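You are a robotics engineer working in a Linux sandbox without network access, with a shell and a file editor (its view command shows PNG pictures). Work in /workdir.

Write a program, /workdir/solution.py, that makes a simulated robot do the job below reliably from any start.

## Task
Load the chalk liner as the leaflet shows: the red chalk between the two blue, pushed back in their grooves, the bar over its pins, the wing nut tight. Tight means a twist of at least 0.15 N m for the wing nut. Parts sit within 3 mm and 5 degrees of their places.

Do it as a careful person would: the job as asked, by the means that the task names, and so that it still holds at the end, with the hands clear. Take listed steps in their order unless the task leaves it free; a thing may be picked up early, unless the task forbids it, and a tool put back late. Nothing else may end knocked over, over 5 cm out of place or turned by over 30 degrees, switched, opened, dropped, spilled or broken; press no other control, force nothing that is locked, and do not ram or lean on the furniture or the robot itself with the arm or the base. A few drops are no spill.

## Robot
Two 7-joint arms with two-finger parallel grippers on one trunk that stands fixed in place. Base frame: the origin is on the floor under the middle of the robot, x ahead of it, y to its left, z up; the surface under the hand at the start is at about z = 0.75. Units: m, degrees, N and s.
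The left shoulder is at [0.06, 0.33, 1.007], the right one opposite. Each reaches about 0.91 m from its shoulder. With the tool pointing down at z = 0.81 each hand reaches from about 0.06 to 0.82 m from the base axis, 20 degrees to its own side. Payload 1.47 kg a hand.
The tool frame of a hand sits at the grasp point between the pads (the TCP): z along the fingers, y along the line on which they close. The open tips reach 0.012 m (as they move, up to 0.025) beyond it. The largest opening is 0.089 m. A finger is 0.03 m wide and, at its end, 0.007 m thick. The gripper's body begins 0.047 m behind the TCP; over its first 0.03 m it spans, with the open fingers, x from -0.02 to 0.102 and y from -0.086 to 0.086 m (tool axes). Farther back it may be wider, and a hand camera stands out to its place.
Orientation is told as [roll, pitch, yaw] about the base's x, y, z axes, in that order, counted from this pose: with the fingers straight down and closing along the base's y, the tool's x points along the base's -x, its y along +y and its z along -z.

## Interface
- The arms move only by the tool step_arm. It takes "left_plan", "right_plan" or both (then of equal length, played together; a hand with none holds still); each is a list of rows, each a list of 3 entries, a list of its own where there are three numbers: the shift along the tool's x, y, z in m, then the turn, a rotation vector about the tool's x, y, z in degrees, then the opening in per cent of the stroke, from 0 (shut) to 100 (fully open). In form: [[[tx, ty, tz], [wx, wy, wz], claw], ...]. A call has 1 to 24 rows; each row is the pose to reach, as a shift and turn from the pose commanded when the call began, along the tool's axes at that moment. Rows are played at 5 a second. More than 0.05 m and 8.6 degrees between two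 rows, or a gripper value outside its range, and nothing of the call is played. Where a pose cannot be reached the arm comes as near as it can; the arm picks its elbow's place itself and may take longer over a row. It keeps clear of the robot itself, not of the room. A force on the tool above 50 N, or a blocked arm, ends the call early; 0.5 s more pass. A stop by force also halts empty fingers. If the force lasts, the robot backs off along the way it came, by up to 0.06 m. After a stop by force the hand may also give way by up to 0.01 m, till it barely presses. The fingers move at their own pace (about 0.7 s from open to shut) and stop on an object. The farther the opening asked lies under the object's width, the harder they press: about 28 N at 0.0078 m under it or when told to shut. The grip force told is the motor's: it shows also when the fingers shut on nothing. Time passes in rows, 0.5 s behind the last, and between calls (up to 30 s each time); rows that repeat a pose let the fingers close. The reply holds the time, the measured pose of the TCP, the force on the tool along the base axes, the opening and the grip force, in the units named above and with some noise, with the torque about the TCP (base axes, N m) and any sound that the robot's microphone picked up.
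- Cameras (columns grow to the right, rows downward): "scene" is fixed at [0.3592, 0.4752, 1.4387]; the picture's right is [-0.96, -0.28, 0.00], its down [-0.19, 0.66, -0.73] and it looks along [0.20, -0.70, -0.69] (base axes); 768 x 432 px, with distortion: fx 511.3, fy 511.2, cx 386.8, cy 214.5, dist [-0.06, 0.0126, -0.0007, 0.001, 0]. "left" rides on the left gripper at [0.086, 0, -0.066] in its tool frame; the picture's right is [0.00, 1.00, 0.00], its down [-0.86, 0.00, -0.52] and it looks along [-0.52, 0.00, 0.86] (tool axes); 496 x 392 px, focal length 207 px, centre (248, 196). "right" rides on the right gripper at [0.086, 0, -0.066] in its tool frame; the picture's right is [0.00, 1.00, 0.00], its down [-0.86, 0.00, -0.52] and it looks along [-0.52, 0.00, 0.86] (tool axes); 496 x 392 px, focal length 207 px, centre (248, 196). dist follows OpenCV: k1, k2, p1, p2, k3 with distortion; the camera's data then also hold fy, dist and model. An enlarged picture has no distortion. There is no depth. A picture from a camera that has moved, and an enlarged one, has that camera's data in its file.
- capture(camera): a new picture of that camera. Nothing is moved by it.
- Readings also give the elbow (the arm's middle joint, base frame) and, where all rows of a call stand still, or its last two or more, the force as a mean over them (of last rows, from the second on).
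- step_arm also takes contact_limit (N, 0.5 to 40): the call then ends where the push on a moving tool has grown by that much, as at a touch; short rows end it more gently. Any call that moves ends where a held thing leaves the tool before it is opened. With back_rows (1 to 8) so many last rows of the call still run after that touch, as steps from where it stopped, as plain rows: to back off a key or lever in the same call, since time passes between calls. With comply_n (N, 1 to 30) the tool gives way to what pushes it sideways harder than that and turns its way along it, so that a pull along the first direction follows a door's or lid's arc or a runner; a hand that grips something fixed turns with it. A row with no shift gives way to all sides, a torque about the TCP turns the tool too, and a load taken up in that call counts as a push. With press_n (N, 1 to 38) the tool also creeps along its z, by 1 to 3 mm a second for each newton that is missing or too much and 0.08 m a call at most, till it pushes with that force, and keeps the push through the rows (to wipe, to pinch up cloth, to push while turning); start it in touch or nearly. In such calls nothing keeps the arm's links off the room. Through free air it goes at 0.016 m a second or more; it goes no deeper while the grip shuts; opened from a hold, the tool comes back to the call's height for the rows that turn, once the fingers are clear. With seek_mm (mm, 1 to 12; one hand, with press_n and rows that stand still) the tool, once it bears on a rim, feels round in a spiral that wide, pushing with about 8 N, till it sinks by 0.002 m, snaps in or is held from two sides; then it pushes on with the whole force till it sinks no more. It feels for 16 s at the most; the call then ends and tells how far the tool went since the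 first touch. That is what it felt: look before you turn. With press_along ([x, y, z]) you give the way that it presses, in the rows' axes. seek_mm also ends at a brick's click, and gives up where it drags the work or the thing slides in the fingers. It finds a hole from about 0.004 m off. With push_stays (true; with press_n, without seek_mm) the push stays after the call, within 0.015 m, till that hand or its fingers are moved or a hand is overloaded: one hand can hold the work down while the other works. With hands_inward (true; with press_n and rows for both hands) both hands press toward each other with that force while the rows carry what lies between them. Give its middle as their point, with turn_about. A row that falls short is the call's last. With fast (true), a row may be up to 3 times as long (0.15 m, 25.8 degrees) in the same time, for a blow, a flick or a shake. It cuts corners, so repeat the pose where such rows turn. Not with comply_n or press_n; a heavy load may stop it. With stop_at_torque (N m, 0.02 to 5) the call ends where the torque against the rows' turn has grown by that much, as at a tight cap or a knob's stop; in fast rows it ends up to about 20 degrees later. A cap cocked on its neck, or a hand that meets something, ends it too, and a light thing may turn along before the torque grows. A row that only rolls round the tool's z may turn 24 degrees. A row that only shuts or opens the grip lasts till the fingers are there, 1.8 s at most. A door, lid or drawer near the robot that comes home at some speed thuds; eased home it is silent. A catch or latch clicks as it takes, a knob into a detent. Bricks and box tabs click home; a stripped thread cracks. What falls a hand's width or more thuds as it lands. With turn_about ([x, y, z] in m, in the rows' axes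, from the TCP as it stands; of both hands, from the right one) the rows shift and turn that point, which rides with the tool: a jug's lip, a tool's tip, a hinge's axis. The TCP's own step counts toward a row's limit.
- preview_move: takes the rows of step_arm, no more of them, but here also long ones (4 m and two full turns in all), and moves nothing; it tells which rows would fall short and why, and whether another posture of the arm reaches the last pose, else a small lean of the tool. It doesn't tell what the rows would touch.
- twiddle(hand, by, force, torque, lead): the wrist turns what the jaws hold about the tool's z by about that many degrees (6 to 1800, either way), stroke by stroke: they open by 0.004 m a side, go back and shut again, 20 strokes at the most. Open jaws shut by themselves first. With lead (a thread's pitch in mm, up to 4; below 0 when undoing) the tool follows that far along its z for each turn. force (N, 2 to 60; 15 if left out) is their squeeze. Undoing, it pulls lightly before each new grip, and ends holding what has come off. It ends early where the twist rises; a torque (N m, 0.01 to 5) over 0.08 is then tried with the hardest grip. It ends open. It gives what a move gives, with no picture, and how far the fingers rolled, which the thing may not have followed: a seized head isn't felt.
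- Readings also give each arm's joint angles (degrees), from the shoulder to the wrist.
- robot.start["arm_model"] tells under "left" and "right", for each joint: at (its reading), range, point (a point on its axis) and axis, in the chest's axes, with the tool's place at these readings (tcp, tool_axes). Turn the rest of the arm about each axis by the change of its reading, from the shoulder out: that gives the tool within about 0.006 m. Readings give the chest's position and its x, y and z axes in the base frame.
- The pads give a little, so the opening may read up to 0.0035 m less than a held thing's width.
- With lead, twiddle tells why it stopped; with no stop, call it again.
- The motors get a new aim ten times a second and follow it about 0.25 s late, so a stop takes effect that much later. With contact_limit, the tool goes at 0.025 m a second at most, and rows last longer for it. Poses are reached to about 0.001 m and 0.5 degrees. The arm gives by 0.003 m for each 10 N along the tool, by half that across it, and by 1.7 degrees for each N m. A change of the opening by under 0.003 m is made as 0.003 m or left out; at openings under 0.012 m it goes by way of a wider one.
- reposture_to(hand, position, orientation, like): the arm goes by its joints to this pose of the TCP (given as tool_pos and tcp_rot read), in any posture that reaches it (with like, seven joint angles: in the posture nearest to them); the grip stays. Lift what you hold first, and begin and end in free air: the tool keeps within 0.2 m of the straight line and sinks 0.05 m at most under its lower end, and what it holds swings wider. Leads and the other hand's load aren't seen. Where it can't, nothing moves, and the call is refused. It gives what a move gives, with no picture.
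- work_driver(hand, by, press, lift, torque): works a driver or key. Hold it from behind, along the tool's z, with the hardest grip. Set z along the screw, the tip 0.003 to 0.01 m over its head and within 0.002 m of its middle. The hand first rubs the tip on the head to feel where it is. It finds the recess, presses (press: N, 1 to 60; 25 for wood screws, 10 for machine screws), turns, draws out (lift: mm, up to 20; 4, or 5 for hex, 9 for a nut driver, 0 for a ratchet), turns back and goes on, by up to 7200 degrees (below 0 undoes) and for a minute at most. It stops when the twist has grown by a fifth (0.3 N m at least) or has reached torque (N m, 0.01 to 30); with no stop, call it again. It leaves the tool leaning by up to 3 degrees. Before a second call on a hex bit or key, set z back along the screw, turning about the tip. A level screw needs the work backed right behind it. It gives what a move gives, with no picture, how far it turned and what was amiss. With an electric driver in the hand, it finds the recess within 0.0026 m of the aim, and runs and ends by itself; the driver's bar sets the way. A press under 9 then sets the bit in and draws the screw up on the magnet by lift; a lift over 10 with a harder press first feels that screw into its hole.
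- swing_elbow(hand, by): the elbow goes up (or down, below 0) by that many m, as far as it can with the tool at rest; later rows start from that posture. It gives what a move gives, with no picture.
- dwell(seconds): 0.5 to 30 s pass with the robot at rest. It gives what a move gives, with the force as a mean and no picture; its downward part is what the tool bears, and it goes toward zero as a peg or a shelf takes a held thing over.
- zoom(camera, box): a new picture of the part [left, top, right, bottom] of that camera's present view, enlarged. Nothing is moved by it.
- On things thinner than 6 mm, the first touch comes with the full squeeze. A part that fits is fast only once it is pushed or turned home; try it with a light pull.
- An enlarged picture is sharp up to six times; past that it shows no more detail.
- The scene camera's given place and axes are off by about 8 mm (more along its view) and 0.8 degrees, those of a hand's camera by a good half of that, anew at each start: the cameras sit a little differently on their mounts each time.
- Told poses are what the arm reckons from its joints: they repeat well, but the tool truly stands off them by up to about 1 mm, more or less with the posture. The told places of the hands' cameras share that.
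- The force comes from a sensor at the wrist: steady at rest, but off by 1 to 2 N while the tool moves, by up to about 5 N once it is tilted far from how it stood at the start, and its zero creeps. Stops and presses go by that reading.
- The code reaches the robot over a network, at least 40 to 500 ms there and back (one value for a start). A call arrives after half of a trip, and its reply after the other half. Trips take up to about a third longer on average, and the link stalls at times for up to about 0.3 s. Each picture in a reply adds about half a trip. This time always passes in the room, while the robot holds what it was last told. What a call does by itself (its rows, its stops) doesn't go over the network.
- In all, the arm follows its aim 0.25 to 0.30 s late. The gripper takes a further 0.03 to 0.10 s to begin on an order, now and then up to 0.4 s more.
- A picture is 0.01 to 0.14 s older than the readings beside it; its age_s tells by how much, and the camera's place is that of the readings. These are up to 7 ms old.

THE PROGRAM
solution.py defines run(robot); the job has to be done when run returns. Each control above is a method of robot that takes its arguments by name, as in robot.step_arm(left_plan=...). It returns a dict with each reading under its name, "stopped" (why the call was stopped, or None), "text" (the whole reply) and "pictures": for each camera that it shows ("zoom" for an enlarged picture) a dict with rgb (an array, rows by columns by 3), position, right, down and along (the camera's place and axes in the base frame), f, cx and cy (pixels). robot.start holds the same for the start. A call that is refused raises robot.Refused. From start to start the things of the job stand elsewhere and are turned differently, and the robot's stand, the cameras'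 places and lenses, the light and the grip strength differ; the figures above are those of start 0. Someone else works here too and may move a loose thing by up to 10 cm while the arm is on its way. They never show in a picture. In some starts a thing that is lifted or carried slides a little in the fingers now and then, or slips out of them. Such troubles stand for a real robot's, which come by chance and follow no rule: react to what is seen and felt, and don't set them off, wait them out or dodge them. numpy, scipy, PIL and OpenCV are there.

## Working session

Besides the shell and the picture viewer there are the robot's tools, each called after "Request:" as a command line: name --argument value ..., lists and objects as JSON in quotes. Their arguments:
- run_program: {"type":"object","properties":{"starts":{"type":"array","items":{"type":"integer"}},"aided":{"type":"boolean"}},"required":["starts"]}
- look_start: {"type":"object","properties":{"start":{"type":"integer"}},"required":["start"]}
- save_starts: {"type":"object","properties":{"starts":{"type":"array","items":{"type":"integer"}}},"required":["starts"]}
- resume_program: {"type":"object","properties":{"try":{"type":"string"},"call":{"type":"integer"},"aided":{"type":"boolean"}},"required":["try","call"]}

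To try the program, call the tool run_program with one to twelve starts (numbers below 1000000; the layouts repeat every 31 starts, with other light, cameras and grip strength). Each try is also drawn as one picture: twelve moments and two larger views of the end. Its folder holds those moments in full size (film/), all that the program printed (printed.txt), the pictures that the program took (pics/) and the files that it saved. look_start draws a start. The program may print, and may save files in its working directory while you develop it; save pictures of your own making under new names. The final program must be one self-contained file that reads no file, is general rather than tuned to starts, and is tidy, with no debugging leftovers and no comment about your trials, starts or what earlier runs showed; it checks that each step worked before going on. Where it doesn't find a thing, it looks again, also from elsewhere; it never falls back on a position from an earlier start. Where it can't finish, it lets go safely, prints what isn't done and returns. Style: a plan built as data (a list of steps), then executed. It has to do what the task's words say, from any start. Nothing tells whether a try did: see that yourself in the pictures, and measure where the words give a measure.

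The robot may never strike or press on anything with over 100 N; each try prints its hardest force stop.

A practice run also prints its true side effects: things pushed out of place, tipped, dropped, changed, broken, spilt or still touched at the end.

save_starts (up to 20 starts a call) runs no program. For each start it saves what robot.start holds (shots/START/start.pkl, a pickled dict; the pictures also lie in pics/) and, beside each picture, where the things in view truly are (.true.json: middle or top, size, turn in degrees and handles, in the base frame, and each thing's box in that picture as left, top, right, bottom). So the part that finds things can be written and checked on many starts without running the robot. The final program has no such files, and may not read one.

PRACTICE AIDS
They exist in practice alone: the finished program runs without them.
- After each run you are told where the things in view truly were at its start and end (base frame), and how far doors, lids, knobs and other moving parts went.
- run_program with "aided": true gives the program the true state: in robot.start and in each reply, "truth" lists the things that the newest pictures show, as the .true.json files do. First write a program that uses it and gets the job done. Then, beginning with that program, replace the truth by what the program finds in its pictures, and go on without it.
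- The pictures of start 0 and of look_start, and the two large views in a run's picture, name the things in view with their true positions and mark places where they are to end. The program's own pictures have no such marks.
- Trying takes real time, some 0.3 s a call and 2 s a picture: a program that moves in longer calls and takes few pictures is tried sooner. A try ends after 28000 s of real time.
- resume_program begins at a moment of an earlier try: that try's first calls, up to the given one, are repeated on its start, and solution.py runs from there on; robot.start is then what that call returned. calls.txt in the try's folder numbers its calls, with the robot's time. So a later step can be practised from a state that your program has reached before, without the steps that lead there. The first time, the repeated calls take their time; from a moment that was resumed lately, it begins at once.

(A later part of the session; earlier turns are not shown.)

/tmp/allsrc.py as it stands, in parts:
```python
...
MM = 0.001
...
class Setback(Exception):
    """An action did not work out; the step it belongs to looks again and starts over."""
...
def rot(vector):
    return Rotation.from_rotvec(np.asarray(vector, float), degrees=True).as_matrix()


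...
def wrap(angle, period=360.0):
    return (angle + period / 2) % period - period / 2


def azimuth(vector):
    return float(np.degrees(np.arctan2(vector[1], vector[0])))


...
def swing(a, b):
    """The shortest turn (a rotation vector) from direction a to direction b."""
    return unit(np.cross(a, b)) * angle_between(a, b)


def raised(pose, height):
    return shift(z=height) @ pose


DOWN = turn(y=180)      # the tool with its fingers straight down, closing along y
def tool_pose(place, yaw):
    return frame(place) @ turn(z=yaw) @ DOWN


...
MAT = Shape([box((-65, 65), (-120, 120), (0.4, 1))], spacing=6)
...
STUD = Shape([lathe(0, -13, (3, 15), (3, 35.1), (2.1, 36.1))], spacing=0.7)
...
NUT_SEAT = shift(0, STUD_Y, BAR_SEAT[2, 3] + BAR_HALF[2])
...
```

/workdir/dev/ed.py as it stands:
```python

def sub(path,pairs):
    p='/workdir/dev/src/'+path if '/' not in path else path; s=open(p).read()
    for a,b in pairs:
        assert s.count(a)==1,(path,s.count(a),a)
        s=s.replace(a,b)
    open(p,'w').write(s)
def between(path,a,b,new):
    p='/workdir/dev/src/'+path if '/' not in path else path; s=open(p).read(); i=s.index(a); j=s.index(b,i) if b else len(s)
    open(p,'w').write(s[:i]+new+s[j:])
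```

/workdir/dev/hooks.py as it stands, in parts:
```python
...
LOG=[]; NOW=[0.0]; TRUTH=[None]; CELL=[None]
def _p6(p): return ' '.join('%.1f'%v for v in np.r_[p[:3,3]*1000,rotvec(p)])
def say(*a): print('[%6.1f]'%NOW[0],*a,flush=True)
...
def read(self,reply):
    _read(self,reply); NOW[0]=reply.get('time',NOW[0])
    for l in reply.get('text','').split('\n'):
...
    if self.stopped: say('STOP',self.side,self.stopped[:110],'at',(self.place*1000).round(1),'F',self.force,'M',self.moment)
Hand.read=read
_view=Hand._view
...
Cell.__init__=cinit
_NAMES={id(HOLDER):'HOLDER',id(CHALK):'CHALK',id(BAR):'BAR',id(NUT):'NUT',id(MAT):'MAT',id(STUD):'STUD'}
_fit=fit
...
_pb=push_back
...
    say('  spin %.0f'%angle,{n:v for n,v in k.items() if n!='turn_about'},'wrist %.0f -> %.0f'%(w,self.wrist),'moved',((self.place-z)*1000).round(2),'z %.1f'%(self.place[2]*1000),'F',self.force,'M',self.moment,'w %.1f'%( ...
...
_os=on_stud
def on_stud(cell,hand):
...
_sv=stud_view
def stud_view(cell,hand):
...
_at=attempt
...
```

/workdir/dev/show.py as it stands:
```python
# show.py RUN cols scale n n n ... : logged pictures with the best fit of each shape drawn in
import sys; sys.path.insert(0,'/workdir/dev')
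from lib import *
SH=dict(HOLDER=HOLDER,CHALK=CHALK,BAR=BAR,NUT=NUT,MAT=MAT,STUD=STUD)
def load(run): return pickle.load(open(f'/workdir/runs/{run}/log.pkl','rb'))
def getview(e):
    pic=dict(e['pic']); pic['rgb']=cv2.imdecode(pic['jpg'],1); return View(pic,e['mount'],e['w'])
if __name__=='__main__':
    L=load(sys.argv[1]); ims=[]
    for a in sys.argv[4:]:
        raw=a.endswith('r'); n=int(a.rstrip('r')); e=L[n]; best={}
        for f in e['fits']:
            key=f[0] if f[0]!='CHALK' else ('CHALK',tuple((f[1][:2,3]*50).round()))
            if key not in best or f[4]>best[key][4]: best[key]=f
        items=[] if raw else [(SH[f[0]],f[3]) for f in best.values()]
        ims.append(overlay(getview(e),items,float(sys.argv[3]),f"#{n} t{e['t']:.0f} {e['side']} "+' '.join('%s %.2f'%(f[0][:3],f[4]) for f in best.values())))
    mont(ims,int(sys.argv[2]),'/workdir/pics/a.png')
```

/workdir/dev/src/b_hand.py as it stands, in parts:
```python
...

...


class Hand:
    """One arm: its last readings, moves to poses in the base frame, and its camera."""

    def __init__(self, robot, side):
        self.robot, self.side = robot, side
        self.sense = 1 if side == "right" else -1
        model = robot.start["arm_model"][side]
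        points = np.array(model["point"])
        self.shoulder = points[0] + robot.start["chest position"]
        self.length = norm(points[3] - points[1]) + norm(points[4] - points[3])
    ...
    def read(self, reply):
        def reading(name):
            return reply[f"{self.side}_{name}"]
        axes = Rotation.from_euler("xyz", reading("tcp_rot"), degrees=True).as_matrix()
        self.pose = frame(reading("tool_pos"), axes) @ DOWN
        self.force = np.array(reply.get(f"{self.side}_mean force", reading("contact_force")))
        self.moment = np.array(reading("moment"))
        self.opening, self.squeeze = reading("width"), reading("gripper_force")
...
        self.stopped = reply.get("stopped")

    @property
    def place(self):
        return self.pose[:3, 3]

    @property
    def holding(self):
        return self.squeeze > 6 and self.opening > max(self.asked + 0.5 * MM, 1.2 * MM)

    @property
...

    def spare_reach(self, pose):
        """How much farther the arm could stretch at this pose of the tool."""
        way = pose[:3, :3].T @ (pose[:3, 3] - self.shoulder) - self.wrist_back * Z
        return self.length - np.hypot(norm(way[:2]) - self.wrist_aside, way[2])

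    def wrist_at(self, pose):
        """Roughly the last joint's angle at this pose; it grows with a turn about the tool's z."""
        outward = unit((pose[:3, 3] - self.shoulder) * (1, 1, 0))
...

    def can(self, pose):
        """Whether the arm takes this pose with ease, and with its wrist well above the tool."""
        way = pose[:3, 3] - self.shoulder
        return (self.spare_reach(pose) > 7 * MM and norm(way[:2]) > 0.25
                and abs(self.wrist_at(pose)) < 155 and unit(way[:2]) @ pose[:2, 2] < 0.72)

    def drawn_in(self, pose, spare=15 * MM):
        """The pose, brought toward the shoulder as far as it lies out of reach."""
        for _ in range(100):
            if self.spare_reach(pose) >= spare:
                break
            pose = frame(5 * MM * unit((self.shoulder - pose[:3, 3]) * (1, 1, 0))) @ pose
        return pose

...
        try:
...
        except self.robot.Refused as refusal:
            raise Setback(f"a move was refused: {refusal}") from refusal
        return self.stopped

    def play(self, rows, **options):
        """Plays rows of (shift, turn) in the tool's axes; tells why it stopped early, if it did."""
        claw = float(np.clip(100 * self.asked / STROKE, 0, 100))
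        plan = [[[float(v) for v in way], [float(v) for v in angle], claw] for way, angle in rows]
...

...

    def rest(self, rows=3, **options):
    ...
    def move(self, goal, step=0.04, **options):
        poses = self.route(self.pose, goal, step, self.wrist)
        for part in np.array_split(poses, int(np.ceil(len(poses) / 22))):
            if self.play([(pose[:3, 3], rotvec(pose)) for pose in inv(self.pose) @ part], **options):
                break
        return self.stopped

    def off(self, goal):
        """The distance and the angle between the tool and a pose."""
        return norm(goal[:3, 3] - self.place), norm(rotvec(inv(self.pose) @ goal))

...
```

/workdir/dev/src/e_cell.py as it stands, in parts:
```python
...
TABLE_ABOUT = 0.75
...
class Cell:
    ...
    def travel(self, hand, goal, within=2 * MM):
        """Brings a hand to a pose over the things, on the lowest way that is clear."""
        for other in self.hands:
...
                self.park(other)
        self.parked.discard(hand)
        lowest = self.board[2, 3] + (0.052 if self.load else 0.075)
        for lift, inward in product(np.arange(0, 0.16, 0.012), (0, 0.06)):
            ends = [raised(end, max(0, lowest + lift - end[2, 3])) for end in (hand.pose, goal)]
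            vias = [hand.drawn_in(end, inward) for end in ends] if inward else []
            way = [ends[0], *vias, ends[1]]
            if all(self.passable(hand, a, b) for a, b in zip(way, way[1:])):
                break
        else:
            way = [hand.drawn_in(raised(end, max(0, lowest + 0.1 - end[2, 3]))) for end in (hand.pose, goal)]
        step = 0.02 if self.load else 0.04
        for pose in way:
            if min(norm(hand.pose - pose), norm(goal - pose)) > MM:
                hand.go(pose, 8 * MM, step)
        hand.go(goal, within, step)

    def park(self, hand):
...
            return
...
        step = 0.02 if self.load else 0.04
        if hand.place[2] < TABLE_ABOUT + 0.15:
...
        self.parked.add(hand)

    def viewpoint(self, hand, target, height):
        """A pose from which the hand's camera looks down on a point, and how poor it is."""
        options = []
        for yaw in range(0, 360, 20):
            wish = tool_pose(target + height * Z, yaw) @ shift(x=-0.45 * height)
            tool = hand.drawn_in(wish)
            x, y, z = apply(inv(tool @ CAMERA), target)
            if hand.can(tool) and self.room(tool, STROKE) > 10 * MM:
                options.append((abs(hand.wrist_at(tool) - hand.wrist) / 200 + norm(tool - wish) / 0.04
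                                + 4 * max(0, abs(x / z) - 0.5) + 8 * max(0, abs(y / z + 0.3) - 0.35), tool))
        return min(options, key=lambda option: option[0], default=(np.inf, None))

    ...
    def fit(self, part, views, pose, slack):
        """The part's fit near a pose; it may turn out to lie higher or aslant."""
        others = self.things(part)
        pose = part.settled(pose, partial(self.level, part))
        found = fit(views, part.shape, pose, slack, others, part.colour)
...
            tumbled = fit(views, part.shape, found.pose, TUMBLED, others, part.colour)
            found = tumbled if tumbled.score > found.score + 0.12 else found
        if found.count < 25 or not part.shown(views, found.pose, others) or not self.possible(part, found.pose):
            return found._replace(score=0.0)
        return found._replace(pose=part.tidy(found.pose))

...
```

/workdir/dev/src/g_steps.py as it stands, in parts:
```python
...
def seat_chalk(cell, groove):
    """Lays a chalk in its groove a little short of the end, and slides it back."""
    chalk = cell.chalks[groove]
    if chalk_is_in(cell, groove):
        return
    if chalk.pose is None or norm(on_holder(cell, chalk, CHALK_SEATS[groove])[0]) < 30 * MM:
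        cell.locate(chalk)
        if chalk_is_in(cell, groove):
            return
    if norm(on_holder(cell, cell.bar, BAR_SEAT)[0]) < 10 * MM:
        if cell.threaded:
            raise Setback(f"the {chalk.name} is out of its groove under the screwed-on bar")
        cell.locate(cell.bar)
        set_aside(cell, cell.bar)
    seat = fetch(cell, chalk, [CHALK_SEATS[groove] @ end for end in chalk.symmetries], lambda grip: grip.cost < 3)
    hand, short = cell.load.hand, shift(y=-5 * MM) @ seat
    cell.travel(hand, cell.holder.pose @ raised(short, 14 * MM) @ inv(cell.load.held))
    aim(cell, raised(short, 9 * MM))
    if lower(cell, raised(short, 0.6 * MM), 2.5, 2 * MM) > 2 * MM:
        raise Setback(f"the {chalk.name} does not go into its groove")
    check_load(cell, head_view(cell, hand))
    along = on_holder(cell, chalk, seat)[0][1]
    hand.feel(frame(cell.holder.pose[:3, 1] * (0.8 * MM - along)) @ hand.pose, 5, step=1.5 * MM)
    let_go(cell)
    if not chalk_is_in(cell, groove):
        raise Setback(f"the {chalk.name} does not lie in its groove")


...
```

```bash
cd /workdir; cat > /tmp/p.py <<'EOF'
import sys; sys.path.insert(0,'/workdir/dev')
from ed import *
sub('b_hand.py',[
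('''class Hand:
    """One arm''','''ROOMY_POSTURE = [-85, 45, 85, 115, -40, 75, -60]      # elbow outward, all joints far from their ends


class Hand:
    """One arm'''),
('''        self.wrist = self.sense * reading("joint angles")[6]
''','''        self.joints = reading("joint angles")
        self.wrist = self.sense * self.joints[6]
'''),
('''    def spare_reach(self, pose):''','''    @property
    def cramped(self):
        """Whether the arm has drifted into a posture in which a joint may run into its end."""
        return self.joints[1] < 0 or max(abs(self.joints[k]) for k in (0, 2, 4)) > 145

    def spare_reach(self, pose):'''),
('''        return -azimuth(pose[:3, :3].T @ rot(swing(-Z, pose[:3, 2])) @ outward)
''','''        return wrap(15 * self.sense - azimuth(pose[:3, :3].T @ rot(swing(-Z, pose[:3, 2])) @ outward))
'''),
('abs(self.wrist_at(pose)) < 160','abs(self.wrist_at(pose)) < 155'),
('''    def play(self, rows, **options):''','''    def call(self, control, **arguments):
        try:
            self.read(control(**arguments))
        except self.robot.Refused as refusal:
            raise Setback(f"a move was refused: {refusal}") from refusal
        return self.stopped

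    def play(self, rows, **options):'''),
('''        try:
            self.read(self.robot.step_arm(**{f"{self.side}_plan": plan}, **options))
        except self.robot.Refused as refusal:
            raise Setback(f"a move was refused: {refusal}") from refusal
        return self.stopped
''','''        return self.call(self.robot.step_arm, **{f"{self.side}_plan": plan}, **options)

    def reposture(self, goal):
        angles = Rotation.from_matrix((goal @ DOWN)[:3, :3]).as_euler("xyz", degrees=True)
        self.call(self.robot.reposture_to, hand=self.side, position=goal[:3, 3].tolist(),
                  orientation=angles.tolist(), like=ROOMY_POSTURE)
'''),
])
sub('e_cell.py',[
('''            if other is not hand:
                self.park(other)
''','''            if other is not hand or hand.cramped:
                self.park(other)
'''),
])
between('e_cell.py','    def park(self, hand):','    def viewpoint','''    def park(self, hand):
        """Takes a hand up and aside, out of the other one's way, with the arm in a roomy posture."""
        if hand in self.parked:
            return
        rest = tool_pose(hand.shoulder + (0.39, -0.17 * hand.sense, 0), -90 * hand.sense)
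        step = 0.02 if self.load else 0.04
        if hand.place[2] < TABLE_ABOUT + 0.15:
            hand.move(raised(hand.pose, 0.05), step)
            hand.move(hand.drawn_in(raised(hand.pose, 0.06), 0.05), step)
        hand.move(rest, step)
        if hand.joints[1] < 30 or hand.cramped or hand.off(rest)[0] > 0.02:
            hand.reposture(rest)
        if hand.off(rest)[0] > 0.02:
            raise Setback(f"the {hand.side} hand does not get out of the way")
        self.parked.add(hand)

''')
sub('e_cell.py',[
('''        if 0.2 < found.score < 0.62 and part is not self.holder:''','''        if 0.2 < found.score < 0.52 and part is not self.holder:'''),
('''found.score + 0.1 else''','''found.score + 0.12 else'''),
])
sub('g_steps.py',[('(0.3 * MM - along)','(0.8 * MM - along)')])
sub('/workdir/dev/hooks.py',[
("id(MAT):'MAT'}","id(MAT):'MAT',id(STUD):'STUD'}"),
("def push_back(cell,chalk,short): say('push_back',chalk.name,short); _pb(cell,chalk,short)","""def push_back(cell,chalk,seat,short): say('push_back',chalk.name,short); _pb(cell,chalk,seat,short)
_spin=Hand.spin
def spin(self,angle,*a,**k):
    w,z=self.wrist,self.place.copy(); r=_spin(self,angle,*a,**k)
    say('  spin %.0f'%angle,{n:v for n,v in k.items() if n!='turn_about'},'wrist %.0f -> %.0f'%(w,self.wrist),'moved',((self.place-z)*1000).round(2),'z %.1f'%(self.place[2]*1000),'F',self.force,'M',self.moment,'w %.1f'%(self.opening*1000)); return r
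Hand.spin=spin
_rp=Hand.reposture
def rp(self,goal): q=self.joints; _rp(self,goal); say('  reposture',self.side,q,'->',self.joints)
Hand.reposture=rp
_os=on_stud
def on_stud(cell,hand):
    r=_os(cell,hand); fs=LOG[-1]['fits'][-1]; say('  on_stud #%d'%(len(LOG)-1),r,'score %.2f n %d'%fs[4:6],_p6(inv(cell.holder.pose@NUT_SEAT)@fs[3])); return r
_sv=stud_view
def stud_view(cell,hand):
    v=_sv(cell,hand); fs=LOG[-1]['fits'][-1]; say('  stud #%d'%v.n,'score %.2f n %d'%fs[4:6],((fs[3]-fs[1])[:3,3]*1000).round(2)); return v"""),
("""    if self.stopped: say(""","""    for l in reply.get('text','').split('\\n'):
        if l.startswith(self.side+' hand') and ('reach' in l or 'short' in l): say('SHORT',l[:200],self.joints)
        if l.startswith('sound') or 'microphone' in l: say('SOUND',l[:200])
    if self.stopped: say("""),
])
sub('/workdir/dev/show.py',[("MAT=MAT)","MAT=MAT,STUD=STUD)")])
EOF
python3 /tmp/p.py && dev/build.sh; grep -n "start_nut" runs/016_start27/printed.txt | head -3; sed -n '/start_nut/,$p' runs/016_start27/printed.txt | head -70 | cut -c1-220
```

```text
1771 solution.py
125:[ 275.2] == start_nut ()
177:[ 315.5] == start_nut ()
[ 275.2] == start_nut ()
[ 285.0]   confirm wing nut #52 True best 0.72 666.9 179.0 768.5 77.4 -54.8 -54.8
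[ 285.0] pick wing nut left cost 1.58 tool [651.3 173.5 788.3] z [ 0.  0. -1.] x [-0.94 -0.33  0.  ] held -16.5 -0.0 19.8 -69.2 69.2 -69.3
[ 289.1]   see wing nut #53 True score 0.68 n 199 moved [-0.3  0.1 -0.1] at 666.6 179.1 768.4 87.4 -44.0 -65.9
[ 292.2]   see wing nut #54 True score 0.71 n 198 moved [ 0.3  0.  -0. ] at 666.9 179.2 768.3 87.6 -43.5 -65.4
  setback: the fingers did not shut on the wing nut
[ 295.6] == make_safe ()
[ 297.2] == ready_holder ()
[ 300.5]   confirm holder #55 True best 0.74 575.1 -24.7 763.1 -0.0 -0.2 0.3
[ 300.5]   on_holder bar [ 0.18 -0.46 -0.03] 0.3
[ 302.4]   see holder #56 True score 0.74 n 409 moved [-0.4  0.5 -0.1] at 574.7 -24.3 763.0 -0.0 -0.3 0.2
[ 302.4]   see bar #56 True score 0.88 n 245 moved [-0.1  0.2  0.1] at 574.8 -47.0 787.1 0.1 -0.1 0.6
[ 302.4]   on_holder bar [ 0.11 -0.25  0.06] 0.5
done: the holder found and clear
[ 302.4] == seat_chalk (2,)
[ 302.4]   on_holder blue chalk [ 0.08 -0.61 -0.35] 0.5
[ 304.4]   see holder #57 True score 0.78 n 380 moved [0.5 0.3 0.1] at 575.2 -24.0 763.1 -0.1 -0.3 0.3
[ 304.4]   see blue chalk #57 True score 0.74 n 84 moved [ 0.2 -0.1 -0. ] at 610.6 -86.5 778.0 0.0 0.0 -89.5
[ 304.4]   on_holder blue chalk [ 0.26 -0.67 -0.37] 0.3
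done: a blue chalk back in the far groove
[ 304.4] == seat_chalk (1,)
[ 304.4]   on_holder red chalk [ 0.22 -0.05 -0.29] 0.3
[ 306.2]   see holder #58 True score 0.79 n 386 moved [-0.3 -0.1 -0.1] at 574.9 -24.1 763.0 -0.0 -0.0 0.4
[ 306.2]   see red chalk #58 True score 0.81 n 83 moved [-0.3 -0.1  0.3] at 575.2 -86.3 777.9 0.0 0.0 -89.4
[ 306.2]   on_holder red chalk [-0.09 -0.16 -0.02] 0.2
done: the red chalk back in the middle groove
[ 306.2] == seat_chalk (0,)
[ 306.2]   on_holder blue chalk [-0.52 -1.13 -0.1 ] 0.3
[ 308.1]   see holder #59 True score 0.82 n 423 moved [-0.2 -0.1  0.1] at 574.7 -24.2 763.0 -0.2 0.2 0.5
[ 308.1]   see blue chalk #59 True score 0.73 n 77 moved [-0.6  0.2 -0.2] at 539.2 -87.4 778.0 0.0 0.0 -88.8
[ 308.1]   on_holder blue chalk [-1.14 -0.96 -0.3 ] 0.7
done: a blue chalk back in the near groove
[ 308.1] == seat_bar ()
[ 308.1]   on_holder bar [ 0.11 -0.25  0.06] 0.5
[ 309.9]   see holder #60 True score 0.80 n 473 moved [-0.1  0.1  0.1] at 574.5 -24.1 763.1 -0.1 0.3 0.5
[ 309.9]   see bar #60 True score 0.84 n 245 moved [-0.  -0.1  0.1] at 575.0 -46.8 787.3 -0.1 0.3 0.6
[ 309.9]   on_holder bar [ 0.11 -0.32  0.17] 0.1
done: the bar over its pins
[ 309.9] == check_chalks ()
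[ 309.9]   on_holder blue chalk [-1.14 -0.96 -0.3 ] 0.7
[ 311.9]   see holder #61 True score 0.79 n 453 moved [0.2 0.1 0.1] at 574.8 -24.0 763.2 -0.1 0.3 0.4
[ 311.9]   see blue chalk #61 True score 0.79 n 76 moved [0.6 0.  0. ] at 539.8 -87.2 778.3 0.0 0.0 -90.1
[ 311.9]   on_holder blue chalk [-0.53 -0.96 -0.26] 0.6
[ 311.9]   on_holder red chalk [-0.09 -0.16 -0.02] 0.2
[ 313.7]   see holder #62 True score 0.78 n 368 moved [-0.5 -0.2 -0.2] at 574.3 -24.2 763.1 -0.2 0.2 0.5
[ 313.7]   see red chalk #62 True score 0.79 n 80 moved [-0.2  0.1 -0.2] at 574.6 -86.2 778.0 0.0 0.0 -89.2
[ 313.7]   on_holder red chalk [-0.27 -0.11 -0.26] 0.4
[ 313.7]   on_holder blue chalk [ 0.26 -0.67 -0.37] 0.3
[ 315.5]   see holder #63 True score 0.78 n 380 moved [-0.   0.1  0. ] at 574.3 -24.0 763.1 -0.3 0.2 0.5
[ 315.5]   see blue chalk #63 True score 0.89 n 79 moved [-0.3 -0.1  0.2] at 609.8 -86.4 778.1 0.0 0.0 -89.5
[ 315.5]   on_holder blue chalk [-0.05 -0.79 -0.13] 0.3
done: the chalks still right back
[ 315.5] == start_nut ()
[ 318.4]   confirm wing nut #64 True best 0.75 661.3 180.6 771.8 104.7 -68.4 -40.3
[ 318.4] pick wing nut left cost 2.12 tool [643.3 172.9 787.6] z [ 0.  0. -1.] x [-0.92 -0.39  0.  ] held -19.6 -0.0 15.8 -46.5 46.5 -81.0
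[ 333.8]   see wing nut #65 True score 0.71 n 183 moved [ 0.4 -0.4  0. ] at 661.7 180.1 771.8 105.1 -67.5 -39.7
[ 338.0]   see wing nut #66 True score 0.71 n 187 moved [-0.1 -0.1  0. ] at 661.6 180.0 771.8 104.9 -68.1 -40.0
[ 341.8]   held #67 -19.4 -0.4 16.7 -49.0 48.7 -79.1 score ['0.71', '0.71'] w 34.7
[ 341.8] put_down 414.5 43.4 756.5 90.0 0.2 0.2 tool z [-0.   -0.45 -0.89] x [ 0.02 -0.89  0.45] wrist_at 49
[ 347.6]   held #68 -19.5 -0.4 16.8 -49.5 49.0 -78.8 score ['0.65', '0.65'] w 34.7
[ 350.9] STOP left stopped in row 9 (left hand): the force on the tool changed by as much as was asked; the commanded pose now li at [414.8  33.3 779.2] F [0.2 0.5 1.2] M [-0.01  0.02 -0.01]
[ 357.2]   confirm wing nut #69 False best 0.56 414.8 43.1 755.4 89.5 0.1 0.5
[ 364.8]   confirm wing nut #71 True best 0.64 412.2 43.0 754.2 90.1 -12.0 13.4
[ 364.8] pick wing nut left cost 1.98 tool [412.5  26.5 775.2] z [ 0.  0. -1.] x [ 0.01 -1.    0.  ] held -16.5 0.0 21.0 -68.8 68.8 -69.6
[ 372.7]   see wing nut #72 True score 0.63 n 199 moved [0.5 1.7 0.1] at 412.7 44.6 754.3 90.1 -12.9 12.5
[ 376.7]   see wing nut #73 True score 0.63 n 198 moved [-0.   0.6  0.1] at 412.7 45.2 754.4 90.3 -12.6 12.5
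[ 379.1] STOP left stopped in row 1 (left hand): the held thing left the tool; the commanded pose is now the measured one at [414.   27.1 778.2] F [0.03 0.49 4.56] M [ 0.    0.03 -0.02]
  setback: the fingers did not shut on the wing nut
[ 380.6] == make_safe ()
[ 382.2] == ready_holder ()
```

Request:
run_program --starts '[0,21]' --aided true

```text
start 0: the program ran to its end; ended at 626 s after 475 calls; force stops 1, the hardest at 63 N; side effects: none; picture: runs/019_start0/film.png
truly, at the start (base frame, m): blue chalk middle [0.576, -0.285, 0.775], turned -90.0 degrees; red chalk middle [0.531, -0.285, 0.775], turned -90.0 degrees; blue chalk middle [0.621, -0.285, 0.775], turned -90.0 degrees; clamp bar middle [0.57, 0.12, 0.774], turned 180.0 degrees; wing nut middle [0.665, 0.12, 0.771], turned -90.0 degrees; liner holder middle [0.575, -0.058, 0.781], turned 180.0 degrees; liner parts board middle [0.595, -0.08, 0.764], turned -90.0 degrees
truly, at the end (base frame, m): blue chalk middle [0.403, -0.062, 0.765], turned 115.0 degrees; red chalk middle [0.434, -0.047, 0.765], turned 115.0 degrees; blue chalk middle [0.466, -0.032, 0.765], turned 114.0 degrees; clamp bar middle [0.418, -0.011, 0.774], turned -154.0 degrees; wing nut middle [0.413, -0.002, 0.787], turned 52.0 degrees; manila folder cover middle [0.726, -0.57, 0.759], turned to -0.0 degrees (shut 0.0, open 182.0); index card middle [0.66, 0.32, 0.751], turned -87.0 degrees; white-clipped folder cover middle [0.739, -0.558, 0.766], turned to -0.0 degrees (shut 0.0, open 182.0); white-clipped folder middle [0.745, -0.545, 0.763], turned -98.0 degrees; navy folder cover middle [0.727, -0.598, 0.754], turned to -0.0 degrees (shut 0.0, open 182.0); navy folder middle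 [0.732, -0.585, 0.752], turned -97.0 degrees; rubber stamp middle [0.76, 0.33, 0.789], turned -85.0 degrees
truly, parts that move: manila folder cover turns from 0 (shut) to 182 (open) degrees: -0 at the start, -0 to -0 on the way, -0 at the end; white-clipped folder cover turns from 0 (shut) to 182 (open) degrees: -0 at the start, -0 to -0 on the way, -0 at the end; navy folder cover turns from 0 (shut) to 182 (open) degrees: -0 at the start, -0 to -0 on the way, -0 at the end; stationery drawer slides from 0 (shut) to 270 (open) mm: 0 at the start, 0 to 0 on the way, 0 at the end
 408.9 14.0 750.3 -0.4 -0.0 24.4
[ 600.2]   on_holder wing nut [-1.66 -2.92 -0.02] 43.6
[ 600.2]   on_holder wing nut [0.54 0.54 0.99] 41.4
[ 600.2]   on_stud #146 True score 0.65 n 187 0.5 0.5 1.0 -0.7 -0.1 41.4
[ 606.0] STOP left stopped in row 3 (left hand): the torque grew by the amount asked; the commanded pose is now the measured one at [415.2  -1.2 812.1] F [-5.2 -0.9  2.1] M [-0.09  0.08 -0.28]
[ 606.0]   spin 180 {'press_n': 28, 'stop_at_torque': 0.3} wrist -110 -> -97 moved [-0.3 -3.9  0.4] z 812.1 F [-5.2 -0.9  2.1] M [-0.09  0.08 -0.28] w 3.1
done: the wing nut tight
[ 607.7] == check_all ()
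[ 607.7]   on_holder blue chalk [-0.19 -1.    0.13] 0.1
[ 610.4]   see holder #147 True score 0.75 n 278 moved [-0.5 -4.3 -0.2] at 408.4 9.7 750.0 -0.4 -0.0 25.3
[ 610.4]   see blue chalk #147 True score 0.84 n 66 moved [-0.  -0.1 -0.5] at 403.4 -62.3 765.1 -0.0 0.0 114.7
[ 610.4]   on_holder blue chalk [-0.26 -1.05 -0.41] 0.6
[ 610.4]   on_holder red chalk [ 0.03 -0.42 -0.13] 0.3
[ 612.0]   see holder #148 True score 0.80 n 359 moved [-0.2  0.2 -0.1] at 408.2 9.9 750.0 -0.2 0.0 25.3
[ 612.0]   see red chalk #148 True score 0.81 n 80 moved [-0.4 -0.2 -0. ] at 434.5 -46.6 765.0 -0.0 0.0 115.1
[ 612.0]   on_holder red chalk [-0.37 -0.4  -0.17] 0.2
[ 612.0]   on_holder blue chalk [ 0.02 -0.28 -0.36] 1.1
[ 613.6]   see holder #149 True score 0.78 n 427 moved [ 0.4 -0.3  0.2] at 408.5 9.6 750.2 -0.1 0.1 25.3
[ 613.6]   see blue chalk #149 True score 0.74 n 81 moved [-0.2 -0.1  0.3] at 466.6 -31.8 765.2 -0.0 0.0 113.7
[ 613.6]   on_holder blue chalk [-0.18 -0.26 -0.05] 1.6
[ 613.6]   on_holder bar [0.2  0.04 0.13] 0.6
[ 615.2]   see holder #150 True score 0.77 n 414 moved [ 0.6 -0.   0.2] at 409.1 9.6 750.4 -0.4 -0.1 25.3
[ 615.2]   see bar #150 True score 0.80 n 233 moved [0.1 0.  0. ] at 418.9 -10.5 774.7 -0.2 -0.0 25.9
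[ 615.2]   on_holder bar [0.27 0.01 0.14] 0.7
[ 615.2]   on_holder wing nut [-0.95 -4.4  -0.54] 27.8
[ 616.8]   see holder #151 True score 0.77 n 363 moved [-0.6  0.2 -0.3] at 408.5 9.7 750.0 -0.3 0.1 25.3
[ 616.8]   on_holder wing nut [-0.95 -4.4  -0.54] 27.8
[ 616.8]   on_holder wing nut [-0.38  0.07 -0.06] 26.5
[ 616.8]   on_stud #152 True score 0.63 n 188 -0.4 0.1 -0.1 0.9 0.6 26.5
[ 616.8]   on_holder wing nut [-0.38  0.07 -0.06] 26.5
done: every part seen in its place
[ 616.8] == hands_clear ()
[ 626.3]   reposture left [9.8, -11.3, -30.7, 120.4, -6.4, 69.6, -108.1] -> [-111.7, 48.6, 112.1, 117.2, -44.0, 87.3, -77.5]
done: the hands clear

start 21: the program ran to its end; ended at 602 s after 490 calls; force stops 0; side effects: none; picture: runs/019_start21/film.png
truly, at the start (base frame, m): blue chalk middle [0.726, -0.335, 0.775], turned -90.0 degrees; red chalk middle [0.681, -0.335, 0.775], turned -90.0 degrees; blue chalk middle [0.771, -0.335, 0.775], turned -90.0 degrees; clamp bar middle [0.72, 0.07, 0.774], turned 180.0 degrees; wing nut middle [0.815, 0.07, 0.771], turned -90.0 degrees
truly, at the end (base frame, m): blue chalk middle [0.644, -0.086, 0.778], turned 56.0 degrees; red chalk middle [0.673, -0.106, 0.778], turned 56.0 degrees; blue chalk middle [0.701, -0.126, 0.778], turned 56.0 degrees; clamp bar middle [0.695, -0.074, 0.787], turned 145.0 degrees; wing nut middle [0.7, -0.066, 0.8], turned -35.0 degrees
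truly, parts that move: stationery drawer slides from 0 (shut) to 270 (open) mm: 0 at the start, 0 to 0 on the way, 0 at the end; white-clipped folder cover turns from 0 (shut) to 182 (open) degrees: -0 at the start, -0 to -0 on the way, -0 at the end; manila folder cover turns from 0 (shut) to 182 (open) degrees: -0 at the start, -0 to -0 on the way, -0 at the end; navy folder cover turns from 0 (shut) to 182 (open) degrees: -0 at the start, -0 to -0 on the way, -0 at the end
4 -43.1
[ 578.5]   on_holder wing nut [ 2.14  4.07 -0.06] 25.8
[ 578.5]   on_holder wing nut [-0.53 -0.15  1.11] 17.8
[ 578.5]   on_stud #133 True score 0.53 n 188 -0.5 -0.2 1.1 -0.0 0.3 -162.2
[ 584.6] STOP right stopped in row 2 (right hand): the torque grew by the amount asked; the commanded pose is now the measured one at [700.2 -65.2 825.2] F [-0.5  0.1  2.8] M [-0.19  0.02 -0.21]
[ 584.6]   spin 180 {'press_n': 28, 'stop_at_torque': 0.3} wrist -122 -> -112 moved [ 1.1 -0.2  0. ] z 825.2 F [-0.5  0.1  2.8] M [-0.19  0.02 -0.21] w 3.3
done: the wing nut tight
[ 585.8] == check_all ()
[ 585.8]   on_holder blue chalk [ 0.   -0.61 -0.2 ] 0.3
[ 588.1]   see holder #134 True score 0.64 n 337 moved [ 1.8  2.  -0.1] at 707.7 -55.3 763.8 -0.5 -0.2 -34.9
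[ 588.1]   see blue chalk #134 True score 0.80 n 79 moved [ 0.1 -0.1  0. ] at 643.2 -86.6 778.7 -0.0 0.0 56.2
[ 588.1]   on_holder blue chalk [ 0.12 -0.63 -0.19] 1.1
[ 588.1]   on_holder red chalk [-0.15 -0.7  -0.35] 0.9
[ 589.2]   see holder #135 True score 0.78 n 355 moved [0.1 0.4 0. ] at 707.8 -54.9 763.8 -0.5 -0.1 -34.8
[ 589.2]   see red chalk #135 True score 0.77 n 80 moved [ 0.8  0.1 -0.1] at 672.6 -106.1 778.7 0.0 -0.0 56.0
[ 589.2]   on_holder red chalk [ 0.41 -0.19 -0.44] 1.0
[ 589.2]   on_holder blue chalk [ 0.11 -0.62 -0.  ] 0.4
[ 590.2]   see holder #136 True score 0.79 n 353 moved [-0.3 -0.2 -0. ] at 707.5 -55.1 763.7 -0.4 -0.1 -34.8
[ 590.2]   see blue chalk #136 True score 0.83 n 67 moved [ 0.1 -0.1 -0.5] at 700.7 -126.6 778.7 -0.0 -0.0 -123.6
[ 590.2]   on_holder blue chalk [ 0.31 -0.64 -0.48] 1.3
[ 590.2]   on_holder bar [0.25 0.12 0.35] 0.5
[ 591.3]   see holder #137 True score 0.78 n 355 moved [-0.1  0.2  0. ] at 707.4 -55.0 763.8 -0.4 -0.1 -34.8
[ 591.3]   see bar #137 True score 0.77 n 182 moved [ 0.  -0.2 -0.4] at 694.9 -73.5 787.9 -0.0 -0.2 -34.5
[ 591.3]   on_holder bar [ 0.37 -0.02 -0.01] 0.5
[ 591.3]   on_holder wing nut [ 2.3  3.9 -1.6] 8.0
[ 593.3]   see holder #138 True score 0.71 n 411 moved [ 0.2 -0.5 -0.2] at 707.6 -55.5 763.6 -0.3 -0.4 -34.7
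[ 593.3]   on_holder wing nut [ 2.3  3.9 -1.6] 8.0
[ 593.3]   on_holder wing nut [ 0.23 -0.15 -0.68] 0.7
[ 593.3]   on_stud #139 True score 0.64 n 182 0.2 -0.2 -0.7 -0.8 0.4 179.6
[ 593.3]   on_holder wing nut [ 0.23 -0.15 -0.68] 0.7
done: every part seen in its place
[ 593.3] == hands_clear ()
[ 602.3]   reposture right [-24.5, -10.2, 0.5, 121.3, 0.5, 68.7, -114.1] -> [-111.9, 48.7, 112.3, 117.4, -44.1, 87.2, -77.2]
done: the hands clear
```

```bash
cd /workdir; sed -n '/start_nut/,$p' runs/019_start0/printed.txt | grep -v "on_holder\|see holder" | cut -c1-230 | head -120
```

```text
[ 213.9] == start_nut ()
[ 216.6]   confirm wing nut #43 True best 0.58 664.0 119.6 761.9 0.0 -0.2 90.7
[ 216.6] pick wing nut left cost 0.00 tool [664.  119.6 796.3] z [ 0.  0. -1.] x [ 0.01 -1.    0.  ] held -0.0 -0.0 34.4 0.0 179.8 0.0
[ 230.9]   see wing nut #44 True score 0.67 n 206 moved [1.4 1.  0.2] at 665.4 120.6 762.0 0.1 0.2 90.1
[ 234.6]   see wing nut #45 True score 0.64 n 188 moved [ 0.1 -0.2 -0. ] at 665.6 120.4 762.0 -0.1 -0.0 90.2
[ 237.5]   held #46 -0.4 -0.1 35.3 -0.6 178.4 -2.3 score ['0.66', '0.67'] w 2.9
[ 243.5]   stud #48 score 0.80 n 36 [ 0.53 -0.49  0.  ]
[ 243.5]   held #48 1.3 -0.1 34.3 1.2 -178.9 2.2 score ['0.59', '0.63'] w 2.9
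[ 246.8]   stud #50 score 0.89 n 10 [-0.04  0.02 -0.  ]
[ 246.8]   held #50 1.5 -0.4 33.6 1.1 -178.8 0.7 score ['0.60', '0.60'] w 2.9
[ 250.5] STOP left stopped in row 4 (left hand): the force on the tool changed by as much as was asked; the commanded pose now li at [575.1 -88.7 834.2] F [ 0.1 -0.1 -0.1] M [ 0.01  0.   -0.01]
[ 250.5]   lower ended 5.2 above
[ 251.3]   stud #52 score 0.86 n 7 [-0.13 -0.62  0.  ]
[ 251.3]   held #52 1.6 -0.5 33.5 1.2 -178.6 0.2 score ['0.59', '0.59'] w 2.9
[ 255.2] STOP left stopped in row 5 (left hand): the force on the tool changed by as much as was asked; the commanded pose now li at [575.1 -87.8 832. ] F [ 0.  -0.7  0.3] M [ 0.21 -0.04  0.  ]
[ 255.2]   lower ended 3.1 above
[ 255.2]   stud #54 score 0.00 n 0 [0. 0. 0.]
[ 255.2]   held #54 -2.3 -0.4 37.3 -1.5 177.9 0.7 score ['0.54', '0.65'] w 2.9
  setback: the holder is no longer where it was
[ 256.7] == make_safe ()
[ 259.6] put_down 413.6 -17.7 750.0 -1.1 -0.9 -103.0 tool z [ 0.01  0.01 -1.  ] x [0.21 0.98 0.02] wrist_at -137
[ 265.0] STOP left stopped in row 1 (left hand): the force on the tool passed its limit at 63 N (the readings are from after the  at [416.1 -17.  817.7] F [-1.2  0.8  2.4] M [ 0.07  0.06 -0.02]
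  setback: the left hand was stopped: stopped in row 1 (left hand): the force on the tool passed its limit at 63 N (the readings are from after the stop); the commanded pose is now the measured one
[ 265.0] == ready_holder ()
[ 267.7]   confirm holder #57 False best 0.15 574.9 -74.9 763.3 -0.5 -0.2 1.4
[ 274.8]   confirm holder #59 True best 0.70 415.8 -4.0 750.2 -0.5 -0.2 11.3
[ 276.6]   see bar #60 True score 0.81 n 194 moved [ 0.3  0.3 -0.3] at 419.2 -25.2 774.2 -0.0 0.0 11.4
done: the holder found and clear
[ 276.6] == seat_chalk (2,)
[ 277.8]   see blue chalk #61 True score 0.86 n 82 moved [ 2.4 -6.4  0.1] at 463.6 -64.3 765.0 -0.0 -0.1 -78.0
[ 277.8] push_back blue chalk 0.006979646546509122
[ 291.2]   reposture left [-17.9, -9.7, -5.2, 120.4, -1.0, 69.3, -112.6] -> [-112.2, 48.7, 112.5, 117.6, -44.3, 87.1, -77.4]
[ 305.7]   see blue chalk #62 True score 0.88 n 76 moved [ 0.1 -0.3 -0.1] at 461.2 -56.4 764.8 0.0 -0.0 102.3
done: a blue chalk back in the far groove
[ 305.7] == seat_chalk (1,)
[ 307.3]   see red chalk #63 True score 0.68 n 78 moved [ 1.6 -4.3  0.3] at 428.0 -67.9 764.8 -0.0 -0.0 -76.0
[ 307.3] push_back red chalk 0.004307413714255012
[ 317.6]   see red chalk #64 True score 0.94 n 76 moved [-0.2 -0.2  0.2] at 425.9 -63.1 764.7 -0.0 0.0 103.5
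done: the red chalk back in the middle groove
[ 317.6] == seat_chalk (0,)
[ 319.2]   see blue chalk #65 True score 0.94 n 70 moved [ 2.  -4.7  0.4] at 394.0 -76.5 764.7 -0.0 -0.0 -76.6
[ 319.2] push_back blue chalk 0.005625417161281357
[ 329.6]   see blue chalk #66 True score 0.94 n 65 moved [ 0.3 -0.3  0.2] at 392.6 -71.6 764.8 -0.0 0.0 103.3
done: a blue chalk back in the near groove
[ 329.6] == seat_bar ()
[ 331.2]   see bar #67 True score 0.82 n 192 moved [-0.2  0.1  0. ] at 417.2 -24.0 773.8 0.1 -0.1 13.0
done: the bar over its pins
[ 331.2] == check_chalks ()
[ 332.9]   see blue chalk #68 True score 0.92 n 66 moved [-0.  -0.1 -0.2] at 392.7 -71.2 764.8 -0.0 0.0 103.2
[ 334.1]   see red chalk #69 True score 0.82 n 79 moved [ 0.2 -0.  -0.1] at 426.6 -63.2 764.7 0.0 -0.0 103.0
[ 335.3]   see blue chalk #70 True score 0.88 n 78 moved [-0.2 -0.   0.2] at 460.4 -55.2 764.7 0.0 -0.0 102.2
done: the chalks still right back
[ 335.3] == start_nut ()
[ 345.4]   confirm wing nut #71 False best 0.04 426.9 543.1 1040.7 2.0 -1.2 119.2
  setback: no camera can be brought there
[ 366.1] == make_safe ()
[ 375.4]   confirm wing nut #76 False best 0.10 450.3 0.3 915.2 0.9 -2.1 59.3
[ 387.1]   confirm wing nut #78 True best 0.57 417.8 -13.9 783.5 0.9 -0.6 79.0
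[ 387.1] == ready_holder ()
[ 390.4]   confirm holder #79 True best 0.73 414.8 -1.8 750.1 -0.1 -0.3 12.0
[ 391.7]   on_stud #81 True score 0.57 n 215 0.1 -0.0 6.1 0.8 0.1 66.9
[ 393.3]   see bar #82 True score 0.76 n 232 moved [-0.1  0.1  0.1] at 419.0 -22.8 774.2 -0.1 -0.3 12.2
done: the holder found and clear
[ 393.3] == seat_chalk (2,)
[ 394.5]   see blue chalk #83 True score 0.83 n 69 moved [ 0.1  0.  -0.2] at 462.0 -55.3 765.1 0.0 -0.0 101.9
done: a blue chalk back in the far groove
[ 394.5] == seat_chalk (1,)
[ 395.7]   see red chalk #84 True score 0.87 n 82 moved [ 0.1 -0.1  0. ] at 428.0 -62.4 765.0 -0.0 0.0 102.4
done: the red chalk back in the middle groove
[ 395.7] == seat_chalk (0,)
[ 396.9]   see blue chalk #85 True score 0.81 n 82 moved [-0.1 -0.2  0.2] at 393.7 -70.2 765.1 -0.0 0.0 103.0
done: a blue chalk back in the near groove
[ 396.9] == seat_bar ()
[ 398.2]   see bar #86 True score 0.76 n 232 moved [-0. -0.  0.] at 419.3 -23.0 774.3 -0.1 -0.3 12.2
done: the bar over its pins
[ 398.2] == check_chalks ()
[ 399.4]   see blue chalk #87 True score 0.81 n 82 moved [ 0.  0. -0.] at 393.9 -70.1 765.1 -0.0 0.0 103.0
[ 400.6]   see red chalk #88 True score 0.85 n 82 moved [-0.   0.  -0.1] at 427.9 -62.7 765.1 0.0 -0.0 102.5
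[ 401.8]   see blue chalk #89 True score 0.84 n 69 moved [ 0.  -0.1 -0. ] at 462.1 -55.1 765.2 0.0 -0.0 102.0
done: the chalks still right back
[ 401.8] == start_nut ()
[ 403.4]   on_stud #91 True score 0.61 n 216 -0.0 0.0 7.6 0.1 -0.4 66.3
done: the wing nut on its thread
[ 403.4] == run_nut_down ()
[ 410.2]   on_stud #93 True score 0.66 n 206 0.2 0.8 7.4 0.1 0.3 66.4
[ 413.4]   on_stud #95 True score 0.65 n 188 0.4 1.3 7.7 -0.3 -0.2 66.5
[ 419.7]   spin 180 {'press_n': 3, 'stop_at_torque': 0.12} wrist -134 -> 32 moved [-0.9 -0.3 -0.7] z 819.6 F [-0.3  0.2  3. ] M [ 0.   -0.02  0.  ] w 2.9
[ 423.6]   spin -180 {} wrist 32 -> -132 moved [-0.6 -0.2 -0.4] z 818.3 F [-0.4 -0.1 -0.1] M [ 0.01 -0.05 -0.01] w 42.0
[ 423.6]   on_stud #97 True score 0.63 n 189 0.6 1.0 7.1 0.3 0.3 -112.4
[ 430.1]   spin 180 {'press_n': 3, 'stop_at_torque': 0.12} wrist -131 -> 36 moved [-0.6 -0.8 -0.7] z 818.7 F [-1.9  0.4  2.7] M [-0.01  0.    0.02] w 2.9
[ 434.0]   spin -180 {} wrist 35 -> -130 moved [-0.1  0.1 -0.5] z 817.1 F [-0.4  0.1  0. ] M [-0.02 -0.07  0.01] w 42.0
[ 434.0]   on_stud #99 True score 0.65 n 187 0.7 0.9 6.6 0.0 -0.2 68.6
[ 441.2]   spin 180 {'press_n': 3, 'stop_at_torque': 0.12} wrist -129 -> 39 moved [-0.6 -0.5 -0.6] z 817.8 F [-1.4  0.3  2.8] M [ 0.   -0.03  0.03] w 2.9
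[ 444.7]   spin -180 {} wrist 39 -> -128 moved [0.2 0.6 0.3] z 816.9 F [-0.4  0.   0.1] M [ 0.   -0.06  0.  ] w 42.0
[ 444.7]   on_stud #101 True score 0.63 n 187 0.7 0.9 6.2 0.3 -0.1 -110.9
[ 452.7]   spin 180 {'press_n': 3, 'stop_at_torque': 0.12} wrist -127 -> 41 moved [-1.2 -0.6 -0.4] z 817.8 F [-1.9  0.7  3.6] M [-0.02 -0.05  0.02] w 2.9
[ 456.6]   spin -179 {} wrist 41 -> -126 moved [-0.4  0.1 -0.1] z 816.9 F [-0.3  0.4 -0.2] M [-0.06 -0.02  0.  ] w 42.0
[ 456.6]   on_stud #103 True score 0.64 n 188 -0.0 0.9 5.9 -0.1 -0.3 69.2
[ 463.4]   spin 180 {'press_n': 3, 'stop_at_torque': 0.12} wrist -125 -> 44 moved [-0.3  0.2 -0.6] z 817.4 F [-1.   0.8  2.8] M [ 0.01 -0.04  0.02] w 2.9
[ 467.3]   spin -180 {} wrist 44 -> -125 moved [0.9 0.1 0.2] z 816.5 F [-0.7  0.3 -0.1] M [-0.05 -0.11  0.  ] w 42.0
[ 467.3]   on_stud #105 True score 0.62 n 189 0.6 1.4 5.1 0.5 -0.1 -105.2
[ 473.8]   spin 180 {'press_n': 3, 'stop_at_torque': 0.12} wrist -124 -> 47 moved [ 0.2 -1.  -0.5] z 816.9 F [-0.9  0.1  3.5] M [-0.19  0.01  0.02] w 2.9
[ 478.0]   spin -180 {} wrist 47 -> -123 moved [ 0.3  0.8 -2. ] z 814.9 F [-0.5  0.   0. ] M [-0.02 -0.06  0.  ] w 42.0
[ 478.0]   on_stud #107 True score 0.61 n 188 0.1 0.6 4.5 0.2 -0.6 74.3
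[ 484.5]   spin 180 {'press_n': 3, 'stop_at_torque': 0.12} wrist -122 -> 49 moved [ 0.1 -0.3 -0.5] z 816.4 F [-1.1  0.2  2.8] M [-0.21  0.01  0.02] w 2.9
[ 488.2]   spin -180 {} wrist 49 -> -122 moved [0.3 0.1 0.1] z 815.5 F [-0.5  0.1 -0.2] M [-0.02 -0.07  0.  ] w 42.0
[ 488.2]   on_stud #109 True score 0.61 n 189 0.3 1.0 4.3 0.4 -0.0 -103.7
[ 495.4]   spin 180 {'press_n': 3, 'stop_at_torque': 0.12} wrist -121 -> 50 moved [-1.  -0.7 -0.4] z 816.1 F [-3.2  0.9  5.6] M [0.03 0.01 0.02] w 2.9
[ 499.9]   spin -180 {} wrist 51 -> -121 moved [ 1.1  0.3 -1.3] z 814.8 F [-0.3 -0.1 -0.3] M [-0.01 -0.04 -0.01] w 42.0
[ 499.9]   on_stud #111 True score 0.60 n 189 0.1 1.2 3.8 0.1 -0.4 78.1
[ 507.1]   spin 180 {'press_n': 3, 'stop_at_torque': 0.12} wrist -120 -> 52 moved [-1.6 -1.2 -0.4] z 815.4 F [-2.7 -0.7  5. ] M [-0.01 -0.05  0.02] w 2.9
[ 511.4]   spin -180 {} wrist 52 -> -120 moved [ 1.1  0.6 -1.9] z 813.4 F [-0.3  0.3 -0.2] M [-0.05 -0.05  0.  ] w 42.0
[ 511.4]   on_stud #113 True score 0.60 n 189 0.4 1.2 3.1 0.4 0.0 -102.1
[ 518.0]   spin 180 {'press_n': 3, 'stop_at_torque': 0.12} wrist -119 -> 53 moved [-0.7 -0.8 -0.7] z 814.8 F [ 0.  -0.9  2. ] M [-0.22 -0.06  0.01] w 2.9
[ 521.9]   spin -180 {} wrist 53 -> -118 moved [ 0.3 -0.2  0.2] z 813.3 F [-0.2  0.1  0. ] M [-0.01 -0.03  0.01] w 42.0
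[ 521.9]   on_stud #115 True score 0.60 n 189 0.2 1.0 2.6 -0.1 -0.4 79.9
[ 528.3]   spin 180 {'press_n': 3, 'stop_at_torque': 0.12} wrist -118 -> 54 moved [-0.2 -0.1 -0.5] z 815.0 F [-2.1  0.2  2.9] M [0.   0.   0.02] w 2.9
done: the wing nut run down
[ 529.6] == check_chalks ()
[ 531.4]   see blue chalk #116 True score 0.70 n 84 moved [-0.4 -0.3 -0.3] at 371.4 -39.5 765.0 -0.0 0.0 83.5
```

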